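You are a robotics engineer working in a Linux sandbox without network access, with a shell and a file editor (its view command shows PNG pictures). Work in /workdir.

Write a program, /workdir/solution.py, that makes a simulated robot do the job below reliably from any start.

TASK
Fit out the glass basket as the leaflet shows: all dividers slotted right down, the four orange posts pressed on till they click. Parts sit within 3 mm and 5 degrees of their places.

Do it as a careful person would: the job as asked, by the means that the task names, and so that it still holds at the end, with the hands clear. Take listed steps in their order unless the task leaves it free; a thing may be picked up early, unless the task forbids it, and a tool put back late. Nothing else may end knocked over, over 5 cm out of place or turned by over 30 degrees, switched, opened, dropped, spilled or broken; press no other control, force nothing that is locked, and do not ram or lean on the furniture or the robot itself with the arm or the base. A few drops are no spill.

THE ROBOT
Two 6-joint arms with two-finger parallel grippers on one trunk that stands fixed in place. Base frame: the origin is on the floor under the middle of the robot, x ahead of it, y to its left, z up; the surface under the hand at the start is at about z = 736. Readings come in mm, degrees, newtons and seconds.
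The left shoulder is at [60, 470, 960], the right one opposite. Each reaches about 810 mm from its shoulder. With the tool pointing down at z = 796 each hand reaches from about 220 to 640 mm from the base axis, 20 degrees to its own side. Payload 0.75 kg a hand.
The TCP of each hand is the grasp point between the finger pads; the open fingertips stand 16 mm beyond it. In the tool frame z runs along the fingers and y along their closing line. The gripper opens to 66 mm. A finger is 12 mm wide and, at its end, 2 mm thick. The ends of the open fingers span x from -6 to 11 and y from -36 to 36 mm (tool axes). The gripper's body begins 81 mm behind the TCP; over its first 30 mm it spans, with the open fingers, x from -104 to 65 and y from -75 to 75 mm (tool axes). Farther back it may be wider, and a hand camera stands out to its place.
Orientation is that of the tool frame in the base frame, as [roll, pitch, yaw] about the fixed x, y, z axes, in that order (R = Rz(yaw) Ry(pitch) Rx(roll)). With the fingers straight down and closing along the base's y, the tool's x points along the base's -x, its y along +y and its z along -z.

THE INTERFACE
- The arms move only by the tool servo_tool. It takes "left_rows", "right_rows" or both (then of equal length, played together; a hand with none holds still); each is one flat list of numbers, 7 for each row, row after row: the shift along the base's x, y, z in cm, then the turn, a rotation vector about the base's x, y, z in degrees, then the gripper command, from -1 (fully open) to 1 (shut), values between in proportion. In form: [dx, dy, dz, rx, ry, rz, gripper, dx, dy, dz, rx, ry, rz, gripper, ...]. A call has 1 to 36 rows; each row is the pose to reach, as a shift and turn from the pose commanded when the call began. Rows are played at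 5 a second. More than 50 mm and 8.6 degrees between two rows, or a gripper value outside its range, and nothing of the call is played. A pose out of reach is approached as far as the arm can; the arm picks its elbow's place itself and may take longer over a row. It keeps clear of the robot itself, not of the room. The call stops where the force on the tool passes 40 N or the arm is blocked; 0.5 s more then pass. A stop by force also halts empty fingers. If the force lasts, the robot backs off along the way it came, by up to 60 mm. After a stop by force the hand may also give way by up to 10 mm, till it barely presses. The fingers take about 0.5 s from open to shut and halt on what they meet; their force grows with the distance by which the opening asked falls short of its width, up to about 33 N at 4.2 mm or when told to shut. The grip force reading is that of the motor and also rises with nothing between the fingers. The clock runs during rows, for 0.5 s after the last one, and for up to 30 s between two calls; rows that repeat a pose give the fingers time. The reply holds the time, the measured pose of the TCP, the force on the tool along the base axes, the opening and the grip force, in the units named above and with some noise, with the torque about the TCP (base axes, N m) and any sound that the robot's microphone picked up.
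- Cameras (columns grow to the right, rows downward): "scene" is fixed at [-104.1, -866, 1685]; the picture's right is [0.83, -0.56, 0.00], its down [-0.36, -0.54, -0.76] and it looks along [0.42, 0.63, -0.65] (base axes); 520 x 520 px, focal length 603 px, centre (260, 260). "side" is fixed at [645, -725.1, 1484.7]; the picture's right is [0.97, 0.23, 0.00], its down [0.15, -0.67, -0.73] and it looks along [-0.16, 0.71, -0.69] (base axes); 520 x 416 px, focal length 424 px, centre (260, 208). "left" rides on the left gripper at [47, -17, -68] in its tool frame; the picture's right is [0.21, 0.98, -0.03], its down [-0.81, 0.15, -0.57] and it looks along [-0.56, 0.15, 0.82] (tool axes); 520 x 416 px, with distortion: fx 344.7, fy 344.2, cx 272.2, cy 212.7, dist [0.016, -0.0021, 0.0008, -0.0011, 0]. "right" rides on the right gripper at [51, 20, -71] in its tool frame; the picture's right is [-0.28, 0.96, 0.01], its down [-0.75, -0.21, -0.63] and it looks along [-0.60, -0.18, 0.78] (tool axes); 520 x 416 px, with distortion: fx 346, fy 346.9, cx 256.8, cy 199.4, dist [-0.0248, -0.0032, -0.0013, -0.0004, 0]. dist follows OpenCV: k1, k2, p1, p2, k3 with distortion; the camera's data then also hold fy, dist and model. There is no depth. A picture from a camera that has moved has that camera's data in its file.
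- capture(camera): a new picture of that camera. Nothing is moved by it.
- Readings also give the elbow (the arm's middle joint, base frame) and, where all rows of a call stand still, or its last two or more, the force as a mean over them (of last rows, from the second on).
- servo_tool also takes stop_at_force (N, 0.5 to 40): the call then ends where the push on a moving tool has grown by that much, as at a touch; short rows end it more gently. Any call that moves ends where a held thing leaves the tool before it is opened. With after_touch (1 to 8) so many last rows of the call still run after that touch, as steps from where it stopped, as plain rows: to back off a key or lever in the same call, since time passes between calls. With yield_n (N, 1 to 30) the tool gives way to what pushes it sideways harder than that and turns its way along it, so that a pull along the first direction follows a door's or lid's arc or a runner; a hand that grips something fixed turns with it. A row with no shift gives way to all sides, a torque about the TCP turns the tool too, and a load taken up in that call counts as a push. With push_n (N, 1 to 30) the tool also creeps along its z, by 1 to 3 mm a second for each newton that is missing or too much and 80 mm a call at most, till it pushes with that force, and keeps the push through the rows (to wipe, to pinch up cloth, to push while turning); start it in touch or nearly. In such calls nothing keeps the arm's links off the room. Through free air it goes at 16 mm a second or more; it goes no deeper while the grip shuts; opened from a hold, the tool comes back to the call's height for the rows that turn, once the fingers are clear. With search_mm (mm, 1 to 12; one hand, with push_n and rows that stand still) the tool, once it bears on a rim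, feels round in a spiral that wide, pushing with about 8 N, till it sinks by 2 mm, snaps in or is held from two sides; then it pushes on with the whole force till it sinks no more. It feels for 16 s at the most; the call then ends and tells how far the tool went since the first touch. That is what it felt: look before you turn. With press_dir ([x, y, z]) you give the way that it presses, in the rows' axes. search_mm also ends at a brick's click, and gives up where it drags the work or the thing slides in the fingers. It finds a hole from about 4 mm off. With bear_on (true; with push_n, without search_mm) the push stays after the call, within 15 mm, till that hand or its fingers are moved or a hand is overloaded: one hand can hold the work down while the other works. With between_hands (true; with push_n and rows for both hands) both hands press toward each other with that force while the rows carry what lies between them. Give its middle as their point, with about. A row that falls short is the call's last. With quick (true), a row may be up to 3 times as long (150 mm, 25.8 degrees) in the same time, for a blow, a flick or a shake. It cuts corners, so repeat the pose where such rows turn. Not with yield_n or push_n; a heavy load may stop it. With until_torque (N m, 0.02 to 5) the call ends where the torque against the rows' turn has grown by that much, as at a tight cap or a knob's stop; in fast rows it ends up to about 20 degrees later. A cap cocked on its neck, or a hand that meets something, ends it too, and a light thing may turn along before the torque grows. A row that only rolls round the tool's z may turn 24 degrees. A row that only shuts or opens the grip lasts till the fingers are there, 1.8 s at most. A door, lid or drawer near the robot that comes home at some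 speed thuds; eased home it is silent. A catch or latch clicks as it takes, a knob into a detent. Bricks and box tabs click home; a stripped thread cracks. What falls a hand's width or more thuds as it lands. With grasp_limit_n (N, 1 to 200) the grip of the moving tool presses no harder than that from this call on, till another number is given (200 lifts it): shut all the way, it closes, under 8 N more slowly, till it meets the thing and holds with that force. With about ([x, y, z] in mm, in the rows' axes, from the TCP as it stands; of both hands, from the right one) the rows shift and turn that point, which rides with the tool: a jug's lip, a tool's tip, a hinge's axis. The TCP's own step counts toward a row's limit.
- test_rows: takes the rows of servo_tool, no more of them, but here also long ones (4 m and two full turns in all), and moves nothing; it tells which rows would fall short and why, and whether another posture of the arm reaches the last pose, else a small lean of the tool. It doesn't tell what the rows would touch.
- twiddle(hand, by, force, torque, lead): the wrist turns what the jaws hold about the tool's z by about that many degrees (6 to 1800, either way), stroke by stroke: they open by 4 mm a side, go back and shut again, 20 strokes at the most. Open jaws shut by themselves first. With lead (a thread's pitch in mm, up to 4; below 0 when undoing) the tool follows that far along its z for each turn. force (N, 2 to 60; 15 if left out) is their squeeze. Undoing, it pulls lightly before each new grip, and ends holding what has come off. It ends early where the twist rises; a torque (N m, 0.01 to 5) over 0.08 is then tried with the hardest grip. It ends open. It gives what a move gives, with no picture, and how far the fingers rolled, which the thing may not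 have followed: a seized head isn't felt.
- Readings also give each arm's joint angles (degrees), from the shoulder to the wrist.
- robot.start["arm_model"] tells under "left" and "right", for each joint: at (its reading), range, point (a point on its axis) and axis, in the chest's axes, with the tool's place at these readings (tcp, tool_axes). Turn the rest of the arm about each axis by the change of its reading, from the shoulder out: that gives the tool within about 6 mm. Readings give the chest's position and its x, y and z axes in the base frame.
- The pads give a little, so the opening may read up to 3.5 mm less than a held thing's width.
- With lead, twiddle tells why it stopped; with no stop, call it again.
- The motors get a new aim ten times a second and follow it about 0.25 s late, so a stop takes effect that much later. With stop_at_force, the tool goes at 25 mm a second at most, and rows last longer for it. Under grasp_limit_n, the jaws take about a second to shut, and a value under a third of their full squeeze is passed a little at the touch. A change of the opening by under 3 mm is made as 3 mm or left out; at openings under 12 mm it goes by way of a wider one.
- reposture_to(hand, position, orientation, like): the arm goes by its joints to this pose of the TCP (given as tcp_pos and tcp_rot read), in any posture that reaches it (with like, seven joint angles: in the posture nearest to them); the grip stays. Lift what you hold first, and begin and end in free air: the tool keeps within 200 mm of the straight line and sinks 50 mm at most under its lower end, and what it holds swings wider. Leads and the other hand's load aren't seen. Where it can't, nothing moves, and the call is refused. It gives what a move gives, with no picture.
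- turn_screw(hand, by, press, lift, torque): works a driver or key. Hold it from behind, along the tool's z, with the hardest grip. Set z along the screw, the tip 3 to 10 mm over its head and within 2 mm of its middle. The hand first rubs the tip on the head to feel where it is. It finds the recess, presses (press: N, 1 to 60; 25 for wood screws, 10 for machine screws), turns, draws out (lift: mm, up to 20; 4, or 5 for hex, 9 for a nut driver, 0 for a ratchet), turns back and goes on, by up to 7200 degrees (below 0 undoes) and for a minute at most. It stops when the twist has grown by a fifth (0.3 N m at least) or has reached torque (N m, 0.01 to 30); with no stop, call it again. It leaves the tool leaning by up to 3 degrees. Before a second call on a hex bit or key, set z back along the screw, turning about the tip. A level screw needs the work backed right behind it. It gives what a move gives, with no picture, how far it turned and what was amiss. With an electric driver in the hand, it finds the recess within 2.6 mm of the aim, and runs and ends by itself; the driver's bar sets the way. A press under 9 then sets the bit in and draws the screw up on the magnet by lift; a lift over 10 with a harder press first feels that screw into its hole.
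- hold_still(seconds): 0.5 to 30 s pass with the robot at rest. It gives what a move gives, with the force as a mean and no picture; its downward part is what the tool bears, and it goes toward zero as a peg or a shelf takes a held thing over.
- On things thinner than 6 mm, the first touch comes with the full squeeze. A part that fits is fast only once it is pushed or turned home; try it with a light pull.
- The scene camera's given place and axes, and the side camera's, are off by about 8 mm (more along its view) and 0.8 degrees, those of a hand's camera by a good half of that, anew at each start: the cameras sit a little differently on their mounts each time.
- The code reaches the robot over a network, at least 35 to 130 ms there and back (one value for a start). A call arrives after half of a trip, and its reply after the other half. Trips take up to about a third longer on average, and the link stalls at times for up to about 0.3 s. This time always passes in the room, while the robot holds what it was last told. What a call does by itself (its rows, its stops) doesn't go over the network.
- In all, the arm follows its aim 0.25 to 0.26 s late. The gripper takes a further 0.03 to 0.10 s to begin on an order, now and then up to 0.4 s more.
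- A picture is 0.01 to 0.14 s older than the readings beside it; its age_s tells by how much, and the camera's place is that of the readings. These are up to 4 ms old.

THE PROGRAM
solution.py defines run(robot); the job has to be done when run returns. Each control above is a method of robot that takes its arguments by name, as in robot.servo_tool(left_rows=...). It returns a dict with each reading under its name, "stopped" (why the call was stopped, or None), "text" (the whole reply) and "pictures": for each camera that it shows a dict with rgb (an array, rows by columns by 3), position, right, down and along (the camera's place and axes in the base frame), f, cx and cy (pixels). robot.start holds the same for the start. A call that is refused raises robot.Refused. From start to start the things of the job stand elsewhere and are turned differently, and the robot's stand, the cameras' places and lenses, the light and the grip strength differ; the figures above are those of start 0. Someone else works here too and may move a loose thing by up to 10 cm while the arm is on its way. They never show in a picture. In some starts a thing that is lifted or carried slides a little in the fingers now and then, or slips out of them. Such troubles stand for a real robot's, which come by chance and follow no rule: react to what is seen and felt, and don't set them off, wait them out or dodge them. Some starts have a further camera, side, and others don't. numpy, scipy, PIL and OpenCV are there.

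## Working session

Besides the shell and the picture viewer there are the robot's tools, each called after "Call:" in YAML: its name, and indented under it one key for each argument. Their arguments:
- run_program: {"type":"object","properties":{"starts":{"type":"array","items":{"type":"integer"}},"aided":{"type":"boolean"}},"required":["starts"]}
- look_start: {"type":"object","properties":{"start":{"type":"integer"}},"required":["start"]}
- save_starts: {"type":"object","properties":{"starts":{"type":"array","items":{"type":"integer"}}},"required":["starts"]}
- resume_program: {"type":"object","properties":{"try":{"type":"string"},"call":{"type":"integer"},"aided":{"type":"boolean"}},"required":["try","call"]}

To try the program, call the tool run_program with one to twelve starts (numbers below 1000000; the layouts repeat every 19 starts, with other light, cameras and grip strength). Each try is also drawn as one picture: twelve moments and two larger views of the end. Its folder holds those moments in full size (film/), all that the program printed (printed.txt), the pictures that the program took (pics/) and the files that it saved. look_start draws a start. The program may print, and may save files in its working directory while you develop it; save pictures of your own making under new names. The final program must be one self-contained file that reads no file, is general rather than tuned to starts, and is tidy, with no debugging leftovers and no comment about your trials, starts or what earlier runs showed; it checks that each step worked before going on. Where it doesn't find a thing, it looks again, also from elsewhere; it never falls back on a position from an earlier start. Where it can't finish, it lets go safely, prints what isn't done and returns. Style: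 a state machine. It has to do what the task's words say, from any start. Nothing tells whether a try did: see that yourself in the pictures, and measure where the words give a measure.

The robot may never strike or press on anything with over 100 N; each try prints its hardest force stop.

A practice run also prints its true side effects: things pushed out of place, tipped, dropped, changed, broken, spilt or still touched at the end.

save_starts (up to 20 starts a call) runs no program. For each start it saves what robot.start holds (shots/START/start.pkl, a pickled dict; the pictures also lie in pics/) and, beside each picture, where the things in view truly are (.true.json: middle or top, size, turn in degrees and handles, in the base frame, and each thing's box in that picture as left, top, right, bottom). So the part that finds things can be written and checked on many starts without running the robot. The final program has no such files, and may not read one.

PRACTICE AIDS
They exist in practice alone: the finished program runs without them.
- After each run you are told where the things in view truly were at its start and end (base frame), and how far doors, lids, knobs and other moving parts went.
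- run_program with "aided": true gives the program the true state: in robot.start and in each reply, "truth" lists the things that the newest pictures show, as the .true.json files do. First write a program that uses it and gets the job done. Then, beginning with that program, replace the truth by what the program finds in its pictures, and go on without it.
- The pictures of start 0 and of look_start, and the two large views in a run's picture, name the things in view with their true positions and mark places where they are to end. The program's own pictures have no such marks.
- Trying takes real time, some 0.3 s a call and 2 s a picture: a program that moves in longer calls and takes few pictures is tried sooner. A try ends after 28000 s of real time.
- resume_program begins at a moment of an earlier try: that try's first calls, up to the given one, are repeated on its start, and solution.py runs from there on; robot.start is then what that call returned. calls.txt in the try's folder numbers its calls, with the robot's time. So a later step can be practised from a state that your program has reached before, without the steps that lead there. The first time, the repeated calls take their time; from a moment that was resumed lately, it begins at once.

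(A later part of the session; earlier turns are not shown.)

```bash
cd /workdir && wc src/* dev/* && ls runs && cat mk.sh
```

```text
  127   579  4669 src/a_geometry.py
  204  1289 10548 src/b_picture.py
  180  1156  9445 src/c_basket.py
  251  1669 13053 src/d_parts.py
  252  1434 12661 src/e_arm.py
  458  2359 21939 src/f_job.py
   34    98  1831 dev/base0.py
   20    63  1068 dev/ed.py
   43    68  2491 dev/g0.py
   77   177  4227 dev/g1.py
   30    88  1903 dev/kin0.py
   13    41   674 dev/mont.py
   31    84  1373 dev/rec.py
   46   144  2458 dev/u.py
   15    45   595 dev/util.py
   56   146  4262 dev/x1.py
 1837  9440 93197 total
002_start5
003_start0
004_start0
004_start5
004_start6
004_start9
005_start0
005_start9
007_start0
007_start9
008_start0
008_start7
009_start0
009_start7
010_start1
010_start2
010_start3
010_start4
010_start5
010_start6
010_start8
010_start9
cd /workdir; cat src/*.py $1 dev/rec.py > solution.py && python3 -m py_compile solution.py
```

```bash
cd /workdir && cat src/a_geometry.py src/b_picture.py
```

```text
import copy
import functools
import itertools

import cv2
import numpy as np
from scipy.ndimage import gaussian_filter1d, maximum_filter
from scipy.optimize import least_squares
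from scipy.spatial.transform import Rotation

# --------------------------------------------------------------------------
# Poses: 4 x 4 matrices in mm; angles in degrees
# --------------------------------------------------------------------------

X, Y, Z = np.eye(3)
NONE = np.zeros(3)
norm = np.linalg.norm
inverse = np.linalg.inv


def shift(offset):
    matrix = np.eye(4)
    matrix[:3, 3] = offset
    return matrix


def turn(axis, degrees):
    """A turn about a unit axis; an array of angles gives an array of poses."""
    angle = np.radians(np.asarray(degrees, float))[..., None, None]
    x, y, z = axis
    cross = np.array([[0, -z, y, 0], [z, 0, -x, 0], [-y, x, 0, 0], [0, 0, 0, 0]])
    return np.eye(4) + np.sin(angle) * cross + (1 - np.cos(angle)) * (cross @ cross)


def nudged(pose, change):
    """The pose turned about its own origin by change[:3] and shifted by change[3:]."""
    result = shift(pose[:3, 3] + change[3:])
    result[:3, :3] = cv2.Rodrigues(np.radians(change[:3]))[0] @ pose[:3, :3]
    return result


def difference(pose, other):
    """The change that nudges other into pose."""
    rotation = pose[..., :3, :3] @ np.swapaxes(other[..., :3, :3], -1, -2)
    angles = Rotation.from_matrix(rotation).as_rotvec(degrees=True)
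    return np.concatenate([angles, pose[..., :3, 3] - other[..., :3, 3]], -1)


def carried(pose, points):
    return np.asarray(points, float) @ pose[:3, :3].T + pose[:3, 3]


def heading(direction):
    return np.degrees(np.arctan2(direction[1], direction[0]))


def wrapped(degrees, period=360):
    return (degrees + period / 2) % period - period / 2


def levelled(pose):
    return shift(pose[:3, 3]) @ turn(Z, heading(pose[:3, 0]))


def hand_pose(point, yaw=0, lean=0):
    """Fingers down at point, closing across the heading yaw, tips leaning toward it."""
    return shift(point) @ turn(Z, yaw) @ turn(Y, 180 - lean)


class Trouble(Exception):
    """A step did not work out."""


class Chain:
    """One arm's kinematics: waist, shoulder, elbow, forearm roll, wrist, tool roll."""

    def __init__(self, model, chest):
        points = np.array(model["point"])
        self.shoulder = points[1] + chest
        self.upper = norm(points[3] - points[1])
        self.fore = norm(points[5] - points[3])
        self.hand = norm(model["tcp"] - points[5])

    def links(self, joints):
        """The frame after each joint, then the tool's."""
        q = np.moveaxis(joints, -1, 0)
        waist = shift(self.shoulder) @ turn(Z, q[0])
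        upper = waist @ turn(Y, q[1])
        fore = upper @ shift(self.upper * Z) @ turn(Y, q[2])
        roll = fore @ shift(self.fore * Z) @ turn(Z, q[3])
        wrist = roll @ turn(Y, q[4])
        return waist, upper, fore, roll, wrist, wrist @ shift(self.hand * Z) @ turn(Z, q[5])

    def forward(self, joints):
        return self.links(joints)[-1]

    def jacobian(self, joints):
        """The tool's change, as in nudged, for a degree of each joint."""
        links = np.array(self.links(joints))
        axes = links[range(6), :3, [2, 1, 1, 2, 1, 2]]
        levers = links[-1, :3, 3] - links[:, :3, 3]
        return np.vstack([axes.T, np.radians(np.cross(axes, levers)).T])

    def wrist(self, tool):
        return tool[:3, 3] - self.hand * tool[:3, 2] - self.shoulder

    def backward(self, tool):
        """The joints for a pose; beyond reach, those of the stretched arm."""
        wrist = self.wrist(tool)
        cosine = (wrist @ wrist - self.upper ** 2 - self.fore ** 2) / (2 * self.upper * self.fore)
        bend = np.arccos(np.clip(cosine, -0.97, 0.98))
        inner = np.arctan2(self.fore * np.sin(bend), self.upper + self.fore * np.cos(bend))
        rise = np.arctan2(norm(wrist[:2]), wrist[2]) - inner
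        rest = (turn(Z, heading(wrist)) @ turn(Y, np.degrees(rise + bend))).T @ tool
        return np.degrees([np.arctan2(wrist[1], wrist[0]), rise, bend,
                           np.arctan2(rest[1, 2], rest[0, 2]),
                           np.arccos(np.clip(rest[2, 2], -1, 1)),
                           np.arctan2(rest[2, 1], -rest[2, 0])])

    def loads(self, joints):
        """Roughly the torque of the arm's own weight on each joint, in N m."""
        links = np.array(self.links(joints))
        axes = links[range(6), :3, [2, 1, 1, 2, 1, 2]]
        upper, fore, hand = np.cross(links[[1, 2, 5], :3, 2], -Z) * [[5.5], [3.2], [0.6]]
        return (axes * [NONE, upper + fore + hand, fore + hand, hand, hand, NONE]).sum(1)


# --------------------------------------------------------------------------
# Pictures, and fitting a thing's edges to them
# --------------------------------------------------------------------------
# An edge sample is four vectors in the thing's frame: its point, the edge's
# direction, the way to its brighter side (or NONE) and the side from which it
# shows (or NONE).  A box is two opposite corners.

ON_TABLE = (1e-3, 1e-3, 10, 20, 20, 1e-3)


def hidden(points, eye, boxes):
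    """Which points have one of the boxes between them and the eye."""
    rays = eye - points
    rays[np.abs(rays) < 1e-6] = 1e-6
    first, second = ((boxes[None, :, k] - points[:, None]) / rays[:, None] for k in (0, 1))
    enter, leave = np.minimum(first, second).max(2), np.maximum(first, second).min(2)
    return ((enter < leave) & (leave > 0) & (enter < 1)).any(1)


def sampled(image, pixels):
    return cv2.remap(image, pixels.astype(np.float32), None, cv2.INTER_LINEAR,
                     borderMode=cv2.BORDER_REPLICATE)


def blurred(image, sigma):
    return cv2.GaussianBlur(image, (0, 0), sigma)


class Picture:
    """An undistorted picture with its camera's pose and what stands in its way."""

    def __init__(self, data, balance=1):
        self.focal = np.array([data["f"], data.get("fy", data["f"])])
        self.centre = np.array([data["cx"], data["cy"]]) - 0.5
        self.lens = np.eye(3)
        self.lens[:2] = np.c_[np.diag(self.focal), self.centre]
        rgb = (np.asarray(data["rgb"], float) * balance).astype(np.float32)
        self.size = np.array(rgb.shape[1::-1])
        maps = cv2.initUndistortRectifyMap(self.lens, np.array(data.get("dist", np.zeros(5))),
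                                           None, self.lens, rgb.shape[1::-1], cv2.CV_32FC1)
        rgb = cv2.remap(rgb, *maps, cv2.INTER_CUBIC, borderMode=cv2.BORDER_REPLICATE)
        self.rgb = np.maximum(blurred(rgb, 0.6), 0)
        self.gray = self.rgb.mean(2)
        self.pose = shift(data["position"])
        axes = np.transpose([data["right"], data["down"], data["along"]])
        self.pose[:3, :3] = Rotation.from_matrix(axes).as_matrix()
        self.blockers = []

    @property
    def eye(self):
        return self.pose[:3, 3]

    def orange(self):
        """The same picture, the brighter the more orange it is: about 50 to 80 on a post."""
        red, _, blue = np.moveaxis(self.rgb, 2, 0)
        tinted = copy.copy(self)
        tinted.gray = np.maximum(100 * (red - blue) / (red + blue + 20), 0)
        tinted.rgb = np.dstack([np.minimum(tinted.gray, 55)] * 3)
        return tinted

    def colours(self, points):
        return sampled(self.rgb, self.project(points)[None])[0]

    def ray(self, pixel):
        return self.pose[:3, :3] @ np.r_[(pixel - self.centre) / self.focal, 1]

    def project(self, points):
        local = (points - self.eye) @ self.pose[:3, :3]
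        return local[..., :2] / np.maximum(local[..., 2:], 1e-3) * self.focal + self.centre

    def shows(self, points, solids=()):
        """Which points lie in the picture and behind none of the (pose, boxes) given."""
        pixels = self.project(points)
        seen = ((pixels > 7) & (pixels < self.size - 8)).all(1)
        for pose, boxes in [*self.blockers, *solids]:
            back = inverse(pose)
            seen[seen] = ~hidden(carried(back, points[seen]), carried(back, self.eye), boxes)
        return seen

    def plan(self, plane, half, step):
        """The picture laid onto a pose's x-y plane, a mask of what it covers, and the axis."""
        axis = np.arange(-half, half + step / 2, step)
        local = inverse(self.pose) @ plane @ shift([-half, -half, 0])
        warp = self.lens @ (local[:3, [0, 1, 3]] * [step, step, 1])
        detail = step * self.focal[0] / abs(self.eye[2] - plane[2, 3])
        image = cv2.warpPerspective(blurred(self.rgb, 0.25 * detail), warp, (len(axis),) * 2,
                                    flags=cv2.WARP_INVERSE_MAP | cv2.INTER_LINEAR,
                                    borderMode=cv2.BORDER_REPLICATE)
        coarse = np.linspace(-half, half, 100)
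        points = np.stack(np.meshgrid(coarse, coarse, [0]), -1).reshape(-1, 3)
        seen = self.shows(carried(plane, points)).reshape(100, 100).astype(np.float32)
        return image, cv2.resize(seen, image.shape[:2]) > 0.9, axis

    def matches(self, plane, edges, reach, angles, step):
        """How well edges that lie in a plane fit, for each turn and each shift within it."""
        margin = int(norm(edges[:, 0, :2], axis=1).max() / step) + 2
        count = 2 * int(reach / step) + 1
        image, seen, _ = self.plan(plane, (count // 2 + margin) * step, step)
        image = np.log(image + 25)
        slopes = [cv2.Sobel(image, -1, 1 - k, k, scale=4) for k in (0, 1)]

        @functools.cache
        def evidence(bearing, signed):
            cosine, sine = turn(Z, bearing)[:2, 0].tolist()
            across = cosine * slopes[0] + sine * slopes[1]
            along = np.abs(cosine * slopes[1] - sine * slopes[0])
            clear = ((across if signed else np.abs(across)) - along).mean(2)
            return (np.tanh(np.maximum(clear, 0)) - 0.35) * seen

        scores = np.zeros((len(angles), count, count), np.float32)
        for score, angle in zip(scores, angles):
            for point, direction, bright, _ in edges @ turn(Z, angle)[:3, :3].T:
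                bearing = heading(bright) if bright.any() else heading(direction) + 90
                column, row = np.rint(point[:2] / step).astype(int) + margin
                score += evidence(round(bearing / 12) * 12, bright.any())[
                    row:row + count, column:column + count]
        return scores / len(edges)

    def laid(self, pose, edges):
        """Each sample's pixel, direction and normal, and the sign of its brighter side."""
        pixels, ahead, bright = (self.project(carried(pose, edges[:, 0] + offset))
                                 for offset in (0, edges[:, 1], edges[:, 2]))
        along = (ahead - pixels) / (norm(ahead - pixels, axis=1, keepdims=True) + 1e-9)
        normal = along[:, ::-1] * [1, -1]
        return pixels, along, normal, np.sign(((bright - pixels) * normal).sum(1))[:, None]

    def steps(self, pose, edges, width):
        """How much brighter it is width mm to each sample's bright side than to the other."""
        if not len(edges):
            return np.zeros(0)
        pixels, _, normal, sign = self.laid(pose, edges)
        reach = sign * normal * (1 + width * self.focal[0] / norm(self.eye - pose[:3, 3]))
        return np.subtract(*sampled(self.gray, np.array([pixels + reach, pixels - reach])))

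    def find_edges(self, pose, edges, span):
        """Each sample's normal, the place of the edge found along it, and a weight."""
        pixels, along, normal, sign = self.laid(pose, edges)
        steps = np.arange(-span - 1, span + 1.01, 0.5)
        across = pixels[:, None] + steps[:, None] * normal[:, None]
        profile = sum(sampled(self.rgb, across + k * along[:, None]) for k in (-1, 0, 1)) / 3
        slope = profile[:, 2:] - profile[:, :-2]
        slope = np.where(sign == 0, np.sqrt((slope ** 2).mean(2)), slope.mean(2) * sign)
        before, here, after, steps = slope[:, :-2], slope[:, 1:-1], slope[:, 2:], steps[2:-2]
        peaks = np.where((here >= before) & (here > after), np.maximum(here, 0), 0)
        best = np.arange(len(edges)), (peaks * np.exp(-0.5 * (steps / span) ** 2)).argmax(1)
        curve = np.minimum(before[best] - 2 * here[best] + after[best], -1e-6)
        offset = steps[best[1]] + np.clip(0.25 * (before[best] - after[best]) / curve, -0.3, 0.3)
        return normal, (pixels * normal).sum(1) + offset, np.clip((peaks[best] - 2) / 4, 0, 1)

    def misses(self, pose, edges, normal, found):
        """How far the samples lie from the edges found, and how nudging the pose moves them."""
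        points = carried(pose, edges[:, 0])
        local = (points - self.eye) @ self.pose[:3, :3]
        scaled = normal * self.focal / local[:, 2:]
        rate = np.c_[scaled, -(scaled * local[:, :2]).sum(1) / local[:, 2]] @ self.pose[:3, :3].T
        return (found - (self.project(points) * normal).sum(1),
                np.c_[np.radians(np.cross(points - pose[:3, 3], rate)), rate])

    def agreement(self, pose, edges, slack=1):
        """From 0 to 1 for each sample: whether the picture has an edge there."""
        if not len(edges):
            return np.zeros(0)
        normal, found, weight = self.find_edges(pose, edges, 2 * slack)
        return weight * np.exp(-0.8 * (self.misses(pose, edges, normal, found)[0] / slack) ** 2)


def fitted(pose, views, spans, spread=(10, 10, 10, 20, 20, 20), expected=None):
    """The pose that best lays the edges onto each (picture, edges) of views.

    spans: how far edges are sought, in pixels, round by round.  spread: how far
    the pose may lie from the expected one, about and along its own axes.
    """
    expected = pose if expected is None else expected
    prior = np.kron(np.eye(2), expected[:3, :3].T) / np.array(spread)[:, None]
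    prior = prior.T @ prior
    views = [(picture, edges) for picture, edges in views if len(edges)]
    for span in spans:
        finds = [picture.find_edges(pose, edges, span) for picture, edges in views]
        for _ in range(3):
            matrix, pull = prior.copy(), prior @ difference(expected, pose)
            for (picture, edges), (normal, found, weight) in zip(views, finds):
                miss, rate = picture.misses(pose, edges, normal, found)
                weight = weight / (1 + (3 * miss / span) ** 2)
                matrix += rate.T @ (rate * weight[:, None])
                pull += rate.T @ (miss * weight)
            pose = nudged(pose, np.linalg.solve(matrix, pull))
    return pose


def agreement(pose, views, slack=1):
    """The share of all the views' samples that lie on an edge."""
    scores = np.concatenate([picture.agreement(pose, edges, slack) for picture, edges in views])
    return scores.sum() / (len(scores) + 3)


def best_matches(scores, plane, angles, step):
    """The poses at which the scores of Picture.matches peak, the best first."""
    peaks = np.argwhere((scores == maximum_filter(scores, 7)) & (scores > 0.12 * scores.max()))
    for index in sorted(map(tuple, peaks), key=scores.__getitem__, reverse=True):
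        y, x = (np.array(index[1:]) - scores.shape[1] // 2) * step
        yield plane @ shift([x, y, 0]) @ turn(Z, angles[index[0]])
```

```bash
cd /workdir && cat src/c_basket.py
```

```text
# --------------------------------------------------------------------------
# The basket.  The kit's measures are for scale 1; the scale is measured.
# --------------------------------------------------------------------------

PITCH, BAR, FLOOR = 17.0, 4.3, 7.5
INNER, OUTER, RIM = 170.8, 177.3, 69.9
BLOCK, BLOCK_TOP = 149.4, 70.5
SLOTS = np.array([-102.0, -34.0, 34.0, 102.0])
PEG, PEG_TOP = 163.4, 86.3
BEIGE = np.array([1.11, 1.04, 0.85])        # each camera is balanced to show the rim like this


def four_ways(vectors):
    return np.concatenate([np.array(vectors, float) @ turn(Z, 90 * k)[:3, :3].T
                           for k in range(4)])


def scaled_edges(edges, scale):
    return np.array(edges, float) * np.array([scale, 1, 1, 1])[:, None]


def facing(edges, eye):
    return edges[((eye - edges[:, 0]) * edges[:, 3]).sum(1) >= 0]


class Basket:
    """Finds the basket's pose (origin under its middle) in a picture."""

    GRID = four_ways([[[PITCH * i + BAR / 2, PITCH * j, FLOOR], Y, -X, NONE]
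                      for i in range(-9, 10) for j in np.arange(-8.5, 9)])
    RIMS = four_ways(
        [edge for y in np.arange(-144.0, 145, 4) for edge in (
            [[INNER, y, RIM], Y, X, NONE],
            [[OUTER, y, RIM + 0.7], Y, NONE, -X],
            [[OUTER, y, RIM], Y, -X, X])]
        + [[[BLOCK, side * y, BLOCK_TOP], Y, X, NONE]
           for y in range(153, 170, 4) for side in (1, -1)])
    BOXES = four_ways([[[INNER + 0.8, -176, 0], [OUTER - 1.5, 176, RIM - 0.6]],
                       [[BLOCK + 0.6, BLOCK + 0.6, 0], [176, 176, RIM - 0.6]],
                       [[PEG - 7, PEG - 7, 0], [PEG + 7, PEG + 7, PEG_TOP]]]
                      + [[[INNER - 9, y - 7, 0], [INNER, y + 7, RIM - 0.6]] for y in SLOTS])

    def __init__(self, scale):
        self.scale = scale
        self.grid, self.rims = scaled_edges(self.GRID, scale), scaled_edges(self.RIMS, scale)
        self.boxes = self.BOXES * scale
        self.bulk = np.array([[[-184, -184, 0], [184, 184, RIM + 2]]]) * scale
        self.contents = []

    def in_view(self, picture, pose):
        """The samples of the floor's grid and of the rims that the picture should show."""
        eye = carried(inverse(pose), picture.eye)
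        steep = norm(self.grid[:, 0, :2] - eye[:2], axis=1) < 1.7 * eye[2]
        solids = [(pose, self.boxes), *((pose @ seat, boxes) for seat, boxes in self.contents)]
        return [edges[picture.shows(carried(pose, edges[:, 0]), solids)]
                for edges in (self.grid[steep], facing(self.rims, eye))]

    def refined(self, picture, pose, spans=(3, 2, 1.5, 1.5)):
        return fitted(pose, [(picture, np.concatenate(self.in_view(picture, pose)))], spans)

    def rim_tints(self, picture, pose, rims):
        """The colours on the rim beside its samples, each scaled to a mean of 1."""
        if not len(rims):
            return np.zeros((0, 3))
        points = rims[:, 0].copy()
        points[:, :2] *= (INNER + OUTER) / 2 * self.scale / np.abs(points[:, :2]).max(1)[:, None]
        colours = picture.colours(carried(pose, points)) + 1
        return colours / colours.mean(1, keepdims=True)

    def is_at(self, pictures, pose):
        """Whether the grid, and beige rims of both directions, are where the pose has them."""
        groups = []
        for picture in pictures:
            grid, rims = self.in_view(picture, pose)
            beige = norm(self.rim_tints(picture, pose, rims) - BEIGE, axis=1) < 0.11
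            scores = picture.agreement(pose, rims) * beige
            lengthwise = np.abs(rims[:, 1, 0]) > 0.5
            groups.append([picture.agreement(pose, grid), scores[lengthwise], scores[~lengthwise]])
        grid, *rims = (np.concatenate(group) for group in zip(*groups))
        if min(g.sum() / (len(g) + 10) for g in rims) < 0.62: note('is_at', [(len(g), round(float(g.mean()), 2)) for g in (grid, *rims) if len(g)])
        return (grid.sum() > 0.5 * len(grid) - 20
                and all(scores.sum() > 0.45 * (len(scores) + 10) for scores in rims))

    def spotted(self, picture, plane):
        """A rough pose: where the plane shows most of a square grid of the floor's pitch."""
        step = 3.0
        image, seen, axis = picture.plan(plane @ shift(FLOOR * Z), 480, step)
        gray = np.log(image.mean(2) + 20)
        detail = np.clip(gray - blurred(gray, 3), -0.3, 0.3) * seen
        x, y = np.meshgrid(axis, axis)
        finds = []
        for yaw in np.arange(-45, 45, 7.5):
            strengths = []
            for dx, dy, _ in turn(Z, yaw)[:3, :2].T:
                wave = detail * np.exp(2j * np.pi * (x * dx + y * dy) / (PITCH * self.scale))
                strengths.append(norm(blurred(np.dstack([wave.real, wave.imag]), 5), axis=2))
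            strength = np.minimum(*strengths) ** 2
            total = cv2.blur(strength, (110, 110), borderType=cv2.BORDER_CONSTANT)
            row, column = np.unravel_index(total.argmax(), total.shape)
            weight = strength * (np.hypot(x - axis[column], y - axis[row]) < 230) + 1e-12
            middle = [np.average(x, weights=weight), np.average(y, weights=weight), 0]
            finds.append((total.max(), yaw, middle))
        _, yaw, middle = max(finds)
        return plane @ shift(middle) @ turn(Z, yaw)

    def squared(self, picture, pose):
        """The pose turned about the camera till its axes run along the picture's edges."""
        gray = blurred(picture.gray, 0.6)
        slopes = np.dstack([cv2.Scharr(gray, -1, 1, 0), cv2.Scharr(gray, -1, 0, 1)])
        grid = carried(pose, self.grid[:, 0])
        pixels = picture.project(grid[picture.shows(grid)]).astype(int)
        near = np.zeros(gray.shape, np.uint8)
        near[pixels[:, 1], pixels[:, 0]] = 1
        outlines = cv2.Canny(np.clip(gray, 0, 255).astype(np.uint8), 20, 50)
        rows, columns = np.nonzero(outlines & cv2.dilate(near, np.ones((41, 41))))
        slopes = slopes[rows, columns]
        lines = np.c_[slopes, -(slopes * np.c_[columns, rows]).sum(1)] @ picture.lens
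        lines /= norm(lines, axis=1, keepdims=True) + 1e-9
        camera = inverse(pose) @ picture.pose
        for width in np.repeat([0.15, 0.1, 0.05, 0.03], [3, 5, 8, 8]):
            planes = lines @ camera[:3, :3].T
            axes = np.eye(3)[np.abs(planes).argmin(1)]
            miss, rate = (planes * axes).sum(1), np.cross(planes, axes)
            weight = norm(slopes, axis=1) * np.exp(-0.5 * (miss / width) ** 2)
            change = np.linalg.solve(rate.T @ (rate * weight[:, None]) + np.eye(3),
                                     rate.T @ (weight * miss))
            camera = nudged(camera, np.r_[-np.degrees(change), NONE])
        return picture.pose @ inverse(camera)

    def on_grid(self, picture, pose):
        """The pose shifted till its grid has the pitch and phase that the picture shows."""
        pitch = PITCH * self.scale
        floor = pose @ shift(FLOOR * self.scale * Z)
        image, seen, axis = picture.plan(floor, 140, 1.0)
        eye = carried(inverse(floor), picture.eye)
        seen &= np.hypot(axis - eye[0], axis[:, None] - eye[1]) < 1.5 * eye[2]
        gray = image.mean(2)
        detail = (gray - cv2.blur(gray, (17, 17))) * seen
        pitches = pitch * np.linspace(0.85, 1.15, 300)
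        waves = np.exp(2j * np.pi * axis / pitches[:, None]) @ np.c_[detail.sum(0), detail.sum(1)]
        best = np.abs(waves).prod(1).argmax()
        origin = np.r_[np.angle(waves[best]) / (2 * np.pi) * pitches[best], 0]
        return pose @ shift(eye - (eye - origin) * pitch / pitches[best])

    def sought(self, picture, pose):
        """The empty basket's pose, from a guess that may be tilted and far off; or None."""
        pose = self.on_grid(picture, self.squared(picture, pose))
        pose = fitted(pose, [(picture, self.in_view(picture, pose)[0])], (3, 2, 1.5))

        def merit(option):
            grid, rims = self.in_view(picture, option)
            return ((picture.agreement(option, grid[::3]) - 0.6).sum()
                    + (picture.agreement(option, rims[::2]) - 0.35).sum())

        for axis, cells in ((X, 8), (Y, 8), (X, 3), (Y, 3)):
            steps = PITCH * self.scale * np.arange(-cells, cells + 1)
            pose = max((pose @ shift(step * axis) for step in steps), key=merit)
        pose = self.refined(picture, pose)
        scores = [agreement(pose, [(picture, edges)]) for edges in self.in_view(picture, pose)]
        return pose if min(scores) > 0.7 else None

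    def followed(self, pictures, pose):
        """The pose after it may have slid on the table; None if the pictures do not tell."""
        def guesses():
            yield pose
            plane, angles = pose @ shift(RIM * self.scale * Z), np.arange(-30, 30, 0.75)
            scores = sum(picture.matches(plane, self.rims[self.rims[:, 2].any(1)][::3], 130,
                                         angles, 2) for picture in pictures)
            for match in itertools.islice(best_matches(scores, plane, angles, 2), 6):
                yield match @ inverse(plane) @ pose

        for guess in guesses():
            for spans in ((5, 3), (2, 1.5)):
                views = [(p, np.concatenate(self.in_view(p, guess))) for p in pictures]
                guess = fitted(guess, views, spans, ON_TABLE)
            if self.is_at(pictures, fitted(guess, views, (2, 1.5), (0.2, 0.2, 0.2, 1, 1, 1))):
                return guess
        return None
```

```bash
cd /workdir && cat src/d_parts.py
```

```text
# --------------------------------------------------------------------------
# The parts
# --------------------------------------------------------------------------

LENGTH, HEIGHT, THICK = 338.0, 61.0, 4.0
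RADIUS, SHOULDER, NUB, TALL = 11.0, 36.0, 6.5, 48.5
TRAY_FLOOR, DIVIDER_SEAT, POST_SEAT = 4.0, 8.3, 72.3
UPRIGHT = (1e-3, 1e-3, 1e-3, 20, 20, 0.3)


class Divider:
    """A divider's shape; its origin is the middle of its top edge, x runs along it."""

    spins = np.array([0, 180])

    def __init__(self, colour, scale):
        self.colour, self.scale, self.pose, self.in_hand = colour, scale, None, None
        sides = (1, -1)
        along = np.arange(-164.0, 165, 4)
        outer = ([[[x, 0, 0], Z] for x in along]
                 + [[[x, 0, -HEIGHT], -Z] for x in along if np.abs(x - SLOTS).min() > 8]
                 + [[[k * LENGTH / 2, 0, -z], k * X] for k in sides for z in range(4, 58, 3)])
        inner = ([[[x + 2.5 * k, 0, -z], -k * X] for x in SLOTS for k in sides
                  for z in range(34, 53, 3)]
                 + [sample for x in range(-136, 137, 68) for z in (12, 22) for k in sides
                    for sample in ([[x + 17 * k, 0, -z], -k * X],
                                   [[x - 7, 0, 2.2 * k - z], -k * Z],
                                   [[x + 7, 0, 2.2 * k - z], -k * Z])])
        self.outer, self.inner = np.array(outer, float), np.array(inner, float)
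        for outline in (self.outer, self.inner):
            if colour == "grey":
                outline[:, :, 2] = [-HEIGHT, 0] - outline[:, :, 2]
            outline[:, 0] *= scale
        self.size = np.array([LENGTH, THICK, HEIGHT]) * scale
        self.boxes = np.array([[[-0.5, -0.7, -1.02], [0.5, 0.7, 0.02]]]) * self.size
        self.corners = np.array([[x, 0, z] for z in (-1, 0) for x in (-0.5, 0.5)]) * self.size
        self.top = np.array([[point + k * self.size[1] / 2 * Y, X, -k * Y, NONE]
                             for k in sides for point, normal in self.outer if normal[2] > 0])

    def face(self, eye):
        """The edges of the outline, the slots and the windows, as they show from eye."""
        front = np.sign(eye[1]) * self.size[1] / 2 * Y
        edges = [[point + front, np.cross(normal, Y), NONE, NONE]
                 for point, normal in [*self.outer, *self.inner] if (eye - point) @ normal <= 0]
        for point, normal in self.outer:
            steepness = (eye - point) @ normal / norm(eye - point)
            if steepness > 0.4 and normal[2] > 0:
                edges.append([point + front, X, Z - front, NONE])
            elif steepness > 0:
                edges.append([point - front, np.cross(normal, Y), NONE, NONE])
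        return np.array(edges)

    def views(self, pictures, pose, solids=()):
        """For each picture the top's edges if it looks down on them, else the face's."""
        views = []
        for picture in pictures:
            eye = carried(inverse(pose), picture.eye)
            edges = self.top if abs(eye[1]) < 0.6 * eye[2] else self.face(eye)
            views.append((picture, edges[picture.shows(carried(pose, edges[:, 0]), solids)]))
        return views

    def centred(self, pictures, pose, reach):
        """The pose slid lengthwise to where the top's colour breaks off at ends and slots."""
        along = np.arange(-190 - reach, 191 + reach, 1.0)
        points = carried(pose, np.outer(along, X))
        top = np.abs(along) < self.size[0] / 2
        if self.colour == "grey":
            top &= np.abs(along[:, None] / self.scale - SLOTS).min(1) > 6
        pattern = np.diff(top.astype(float))[reach:-reach]
        breaks = np.zeros(len(along) - 1)
        for picture in pictures:
            seen, shades = picture.shows(points), np.log(picture.colours(points) + 25)
            if (seen & top).sum() > 40:
                unlike = np.tanh(norm(shades - np.median(shades[seen & top], 0), axis=1) / 0.5)
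                breaks -= np.diff(unlike) * (seen[1:] & seen[:-1])
        fit = np.correlate(gaussian_filter1d(breaks, 2), pattern)
        return pose @ shift((fit.argmax() - reach) * X) if fit.max() > 0.03 else pose

    def followed(self, pictures):
        """Its pose if it still stands where it stood, else None."""
        pose = fitted(self.pose, self.views(pictures, self.pose), (8, 5, 3, 2),
                      (1e-3, 1e-3, 3, 1e-3, 10, 0.1))
        pose = self.centred(pictures, pose, 25)
        score = agreement(pose, self.views(pictures, pose))
        note('divider followed', score, difference(pose, self.pose))
        return pose if score > 0.5 else None

    def in_fingers(self, own, other, tool, solids):
        """Its pose, from the holding hand's picture and one of its face; or None."""
        expected = tool @ self.in_hand

        def rated(guess):
            pose = guess
            for spans in ((4, 3), (2, 1.5)):
                face = self.face(carried(inverse(pose), other.eye))
                face = face[other.shows(carried(pose, face[:, 0]), solids)]
                top = self.top[own.shows(carried(pose, self.top[:, 0]))] * [[1], [1], [0], [1]]
                pose = fitted(pose, [(other, face), (own, top)], spans,
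                              (0.15, 3, 0.15, 5, 0.3, 5), guess)
            upright = np.abs(face[:, 1, 2]) > 0.5
            scores = [agreement(pose, [(other, face[upright])]),
                      agreement(pose, [(other, face[~upright])]), agreement(pose, [(own, top)], 2)]
            note('in fingers', np.array(scores), len(face), len(top), difference(inverse(expected) @ pose, np.eye(4)))
            return min(scores[:2 + (len(top) > 12)]), pose

        finds = [rated(expected)]
        if finds[0][0] < 0.55:
            flat = turn(X, 90)
            pivot = shift(carried(inverse(self.in_hand), NONE) * [1, 0, 1]) @ flat
            plane, angles = expected @ pivot, np.arange(-60, 60, 0.6)
            edges = self.face(carried(inverse(expected), other.eye))[::2]
            edges[:, 0] -= pivot[:3, 3]
            scores = other.matches(plane, edges @ flat[:3, :3], 25, angles, 1.5)
            finds += [rated(match @ inverse(pivot)) for match
                      in itertools.islice(best_matches(scores, plane, angles, 1.5), 4)]
        score, pose = max(finds, key=lambda find: find[0])
        return pose if score > 0.35 else None

    def grips(self):
        """The ways to hold it, as (cost, the tool's pose in its frame)."""
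        return [(cost + abs(lean - 15) / 100,
                 hand_pose([-offset * self.scale, 0, abs(lean) / 7 - 11], 0, lean))
                for offset, cost in ((68, 0), (132, 0.5)) for lean in range(-10, 36, 5)]


def standing_dividers(pictures, table, scale):
    """The dividers that stand in a tray near table's origin, roughly along its x."""
    plain = Divider("blue", scale)
    plane, angles = table @ shift((TRAY_FLOOR + HEIGHT) * scale * Z), np.arange(-42, 42, 0.6)
    scores = sum(picture.matches(plane, plain.top[::2], 200, angles, 1.5) for picture in pictures)
    found, tried = [], []

    def gaps(pose, other):
        return np.abs(carried(inverse(other) @ pose, plain.top[:, 0] * X)[:, 1])

    for pose in best_matches(scores, plane, angles, 1.5):
        if (len(tried) > 16 or any(gaps(pose, other.pose).min() < 5 for other in found)
                or any(gaps(pose, other).max() < 5 for other in tried)):
            continue
        tried.append(pose)
        views = plain.views(pictures, pose)
        tops = [picture.colours(carried(pose, edges[:, 0] * X)) for picture, edges in views
                if len(edges) > 20]
        if len(tops) < 2:
            continue
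        red, _, blue = np.median(np.concatenate(tops), 0)
        part = Divider("blue" if blue > 1.5 * red else "grey", scale)
        pose = fitted(pose, views, (2, 1.5), (1e-3, 0.1, 3, 1e-3, 5, 0.3))
        part.pose = part.centred(pictures, pose, 45)
        score = agreement(part.pose, part.views(pictures, part.pose))
        if score > 0.3: note('divider', part.colour, round(blue / red, 2), part.pose[:3, 3], heading(pose[:3, 0]), score)
        if score > 0.5:
            found.append(part)
    return found


class Post:
    """A post's shape; its origin is the middle of its foot, z runs up along it."""

    colour = "orange"
    spins = np.arange(0, 360, 15)

    def __init__(self, scale):
        self.scale, self.pose, self.in_hand = scale, None, None
        self.boxes = np.array([[[-12, -12, 0], [12, 12, TALL]]]) * scale
        self.corners = four_ways([[RADIUS, 0, 0], [NUB, 0, TALL]]) * scale

    def outline(self, eye):
        """The edges of its silhouette from eye."""
        eye = eye / self.scale
        edges = []
        for radius, low, high in ((RADIUS, 0, SHOULDER), (NUB, SHOULDER, TALL - 1)):
            graze = np.degrees(np.arccos(radius / max(norm(eye[:2]), radius)))
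            for out in turn(Z, heading(eye) + np.array([graze, -graze]))[:, :3, 0]:
                edges += [[radius * out + z * Z, Z, -out, NONE]
                          for z in np.arange(low + 2, high - 1, 2) if graze > 60]
            for out in turn(Z, np.arange(0, 360, 120 / radius))[:, :3, 0]:
                for z, end in ((low, -Z), (high, Z)):
                    way = eye - radius * out - z * Z
                    if (way @ out > 0) != (way @ end > 0):
                        edges.append([eye - way, np.cross(Z, out), -out - end, NONE])
        edges = np.array(edges)
        rays = eye - edges[:, 0]
        lines = edges[:, 0] + np.arange(-50, 50)[:, None, None] * rays / norm(eye)
        width = np.where(lines[..., 2] < SHOULDER, RADIUS, NUB) - 0.3
        inside = (norm(lines[..., :2], axis=2) < width) & (abs(lines[..., 2] - 24) < 24)
        return scaled_edges(edges[~inside.any(0)], self.scale)

    def views(self, pictures, pose, solids=()):
        outlines = [self.outline(carried(inverse(pose), picture.eye)) for picture in pictures]
        return [(picture.orange, edges[picture.shows(carried(pose, edges[:, 0]), solids)])
                for picture, edges in zip(pictures, outlines)]

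    def refined(self, pictures, guess, spread, solids=()):
        """The pose near guess that fits best, and how well it fits each picture."""
        pose = guess
        for spans in ((14, 10), (7, 5), (3,)):
            pose = fitted(pose, self.views(pictures, pose, solids), spans, spread, guess)
        tinted = self.views(pictures, pose, solids)
        plain = [(picture, edges * [[1], [1], [0], [1]])
                 for picture, (_, edges) in zip(pictures, tinted)]
        pose = fitted(pose, plain, (3, 2, 1.5), spread, guess)
        return pose, [(picture.steps(pose, edges, 2.5) > 12).sum() / (len(edges) + 3)
                      for picture, edges in tinted]

    def followed(self, pictures):
        """Its pose if it still stands where it stood, else None."""
        pose, scores = self.refined(pictures, self.pose, UPRIGHT)
        note('post followed', np.array(scores), difference(pose, self.pose))
        return pose if min(scores) > 0.6 else None

    def in_fingers(self, own, other, tool, solids):
        """Its pose, from the holding hand's picture and the other hand's; or None."""
        guess = tool @ self.in_hand
        guess = guess @ turn(Z, heading(tool[:3, 1] @ guess[:3, :3]) - 90)
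        pose, scores = self.refined([own, other], guess, (0.2, 1.5, 1e-3, 3, 0.5, 3), solids)
        note('in fingers', np.array(scores), difference(inverse(guess) @ pose, np.eye(4)))
        return pose if scores[0] > 0.5 else None

    def grips(self):
        """The ways to hold it, as (cost, the tool's pose in its frame)."""
        return [(abs(lean - 25) / 100, hand_pose(24 * self.scale * Z, 0, lean) @ shift([-4, 0, -4]))
                for lean in range(0, 51, 5)]


def orange_spots(picture, height):
    """The points at a height under which the picture has an orange patch of a post's size."""
    red, green, _ = np.moveaxis(picture.rgb, 2, 0)
    mask = (picture.orange.gray > 38) & (green < 0.72 * red) & (green > 0.25 * red)
    _, _, sizes, middles = cv2.connectedComponentsWithStats(mask.astype(np.uint8))
    for area, middle in zip(sizes[1:, cv2.CC_STAT_AREA], middles[1:]):
        ray = picture.ray(middle)
        depth = (height - picture.eye[2]) / ray[2]
        if 0 < depth < 700 and 200 < area * depth ** 2 / picture.focal.prod() < 1600:
            yield picture.eye + depth * ray


def standing_posts(pictures, table, scale):
    """The posts that stand on the table or in a tray."""
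    found = []
    for picture in pictures:
        for spot in orange_spots(picture, table[2, 3] + 27):
            if all(norm(spot[:2] - other.pose[:2, 3]) > 20 for other in found):
                part = Post(scale)
                part.pose, scores = part.refined(pictures, shift(spot - 23 * Z), UPRIGHT)
                if max(scores) > 0.5: note('post', part.pose[:3, 3] - table[2, 3] * Z, np.array(scores))
                if sorted(scores)[-2] > 0.65:
                    found.append(part)
    return found
```

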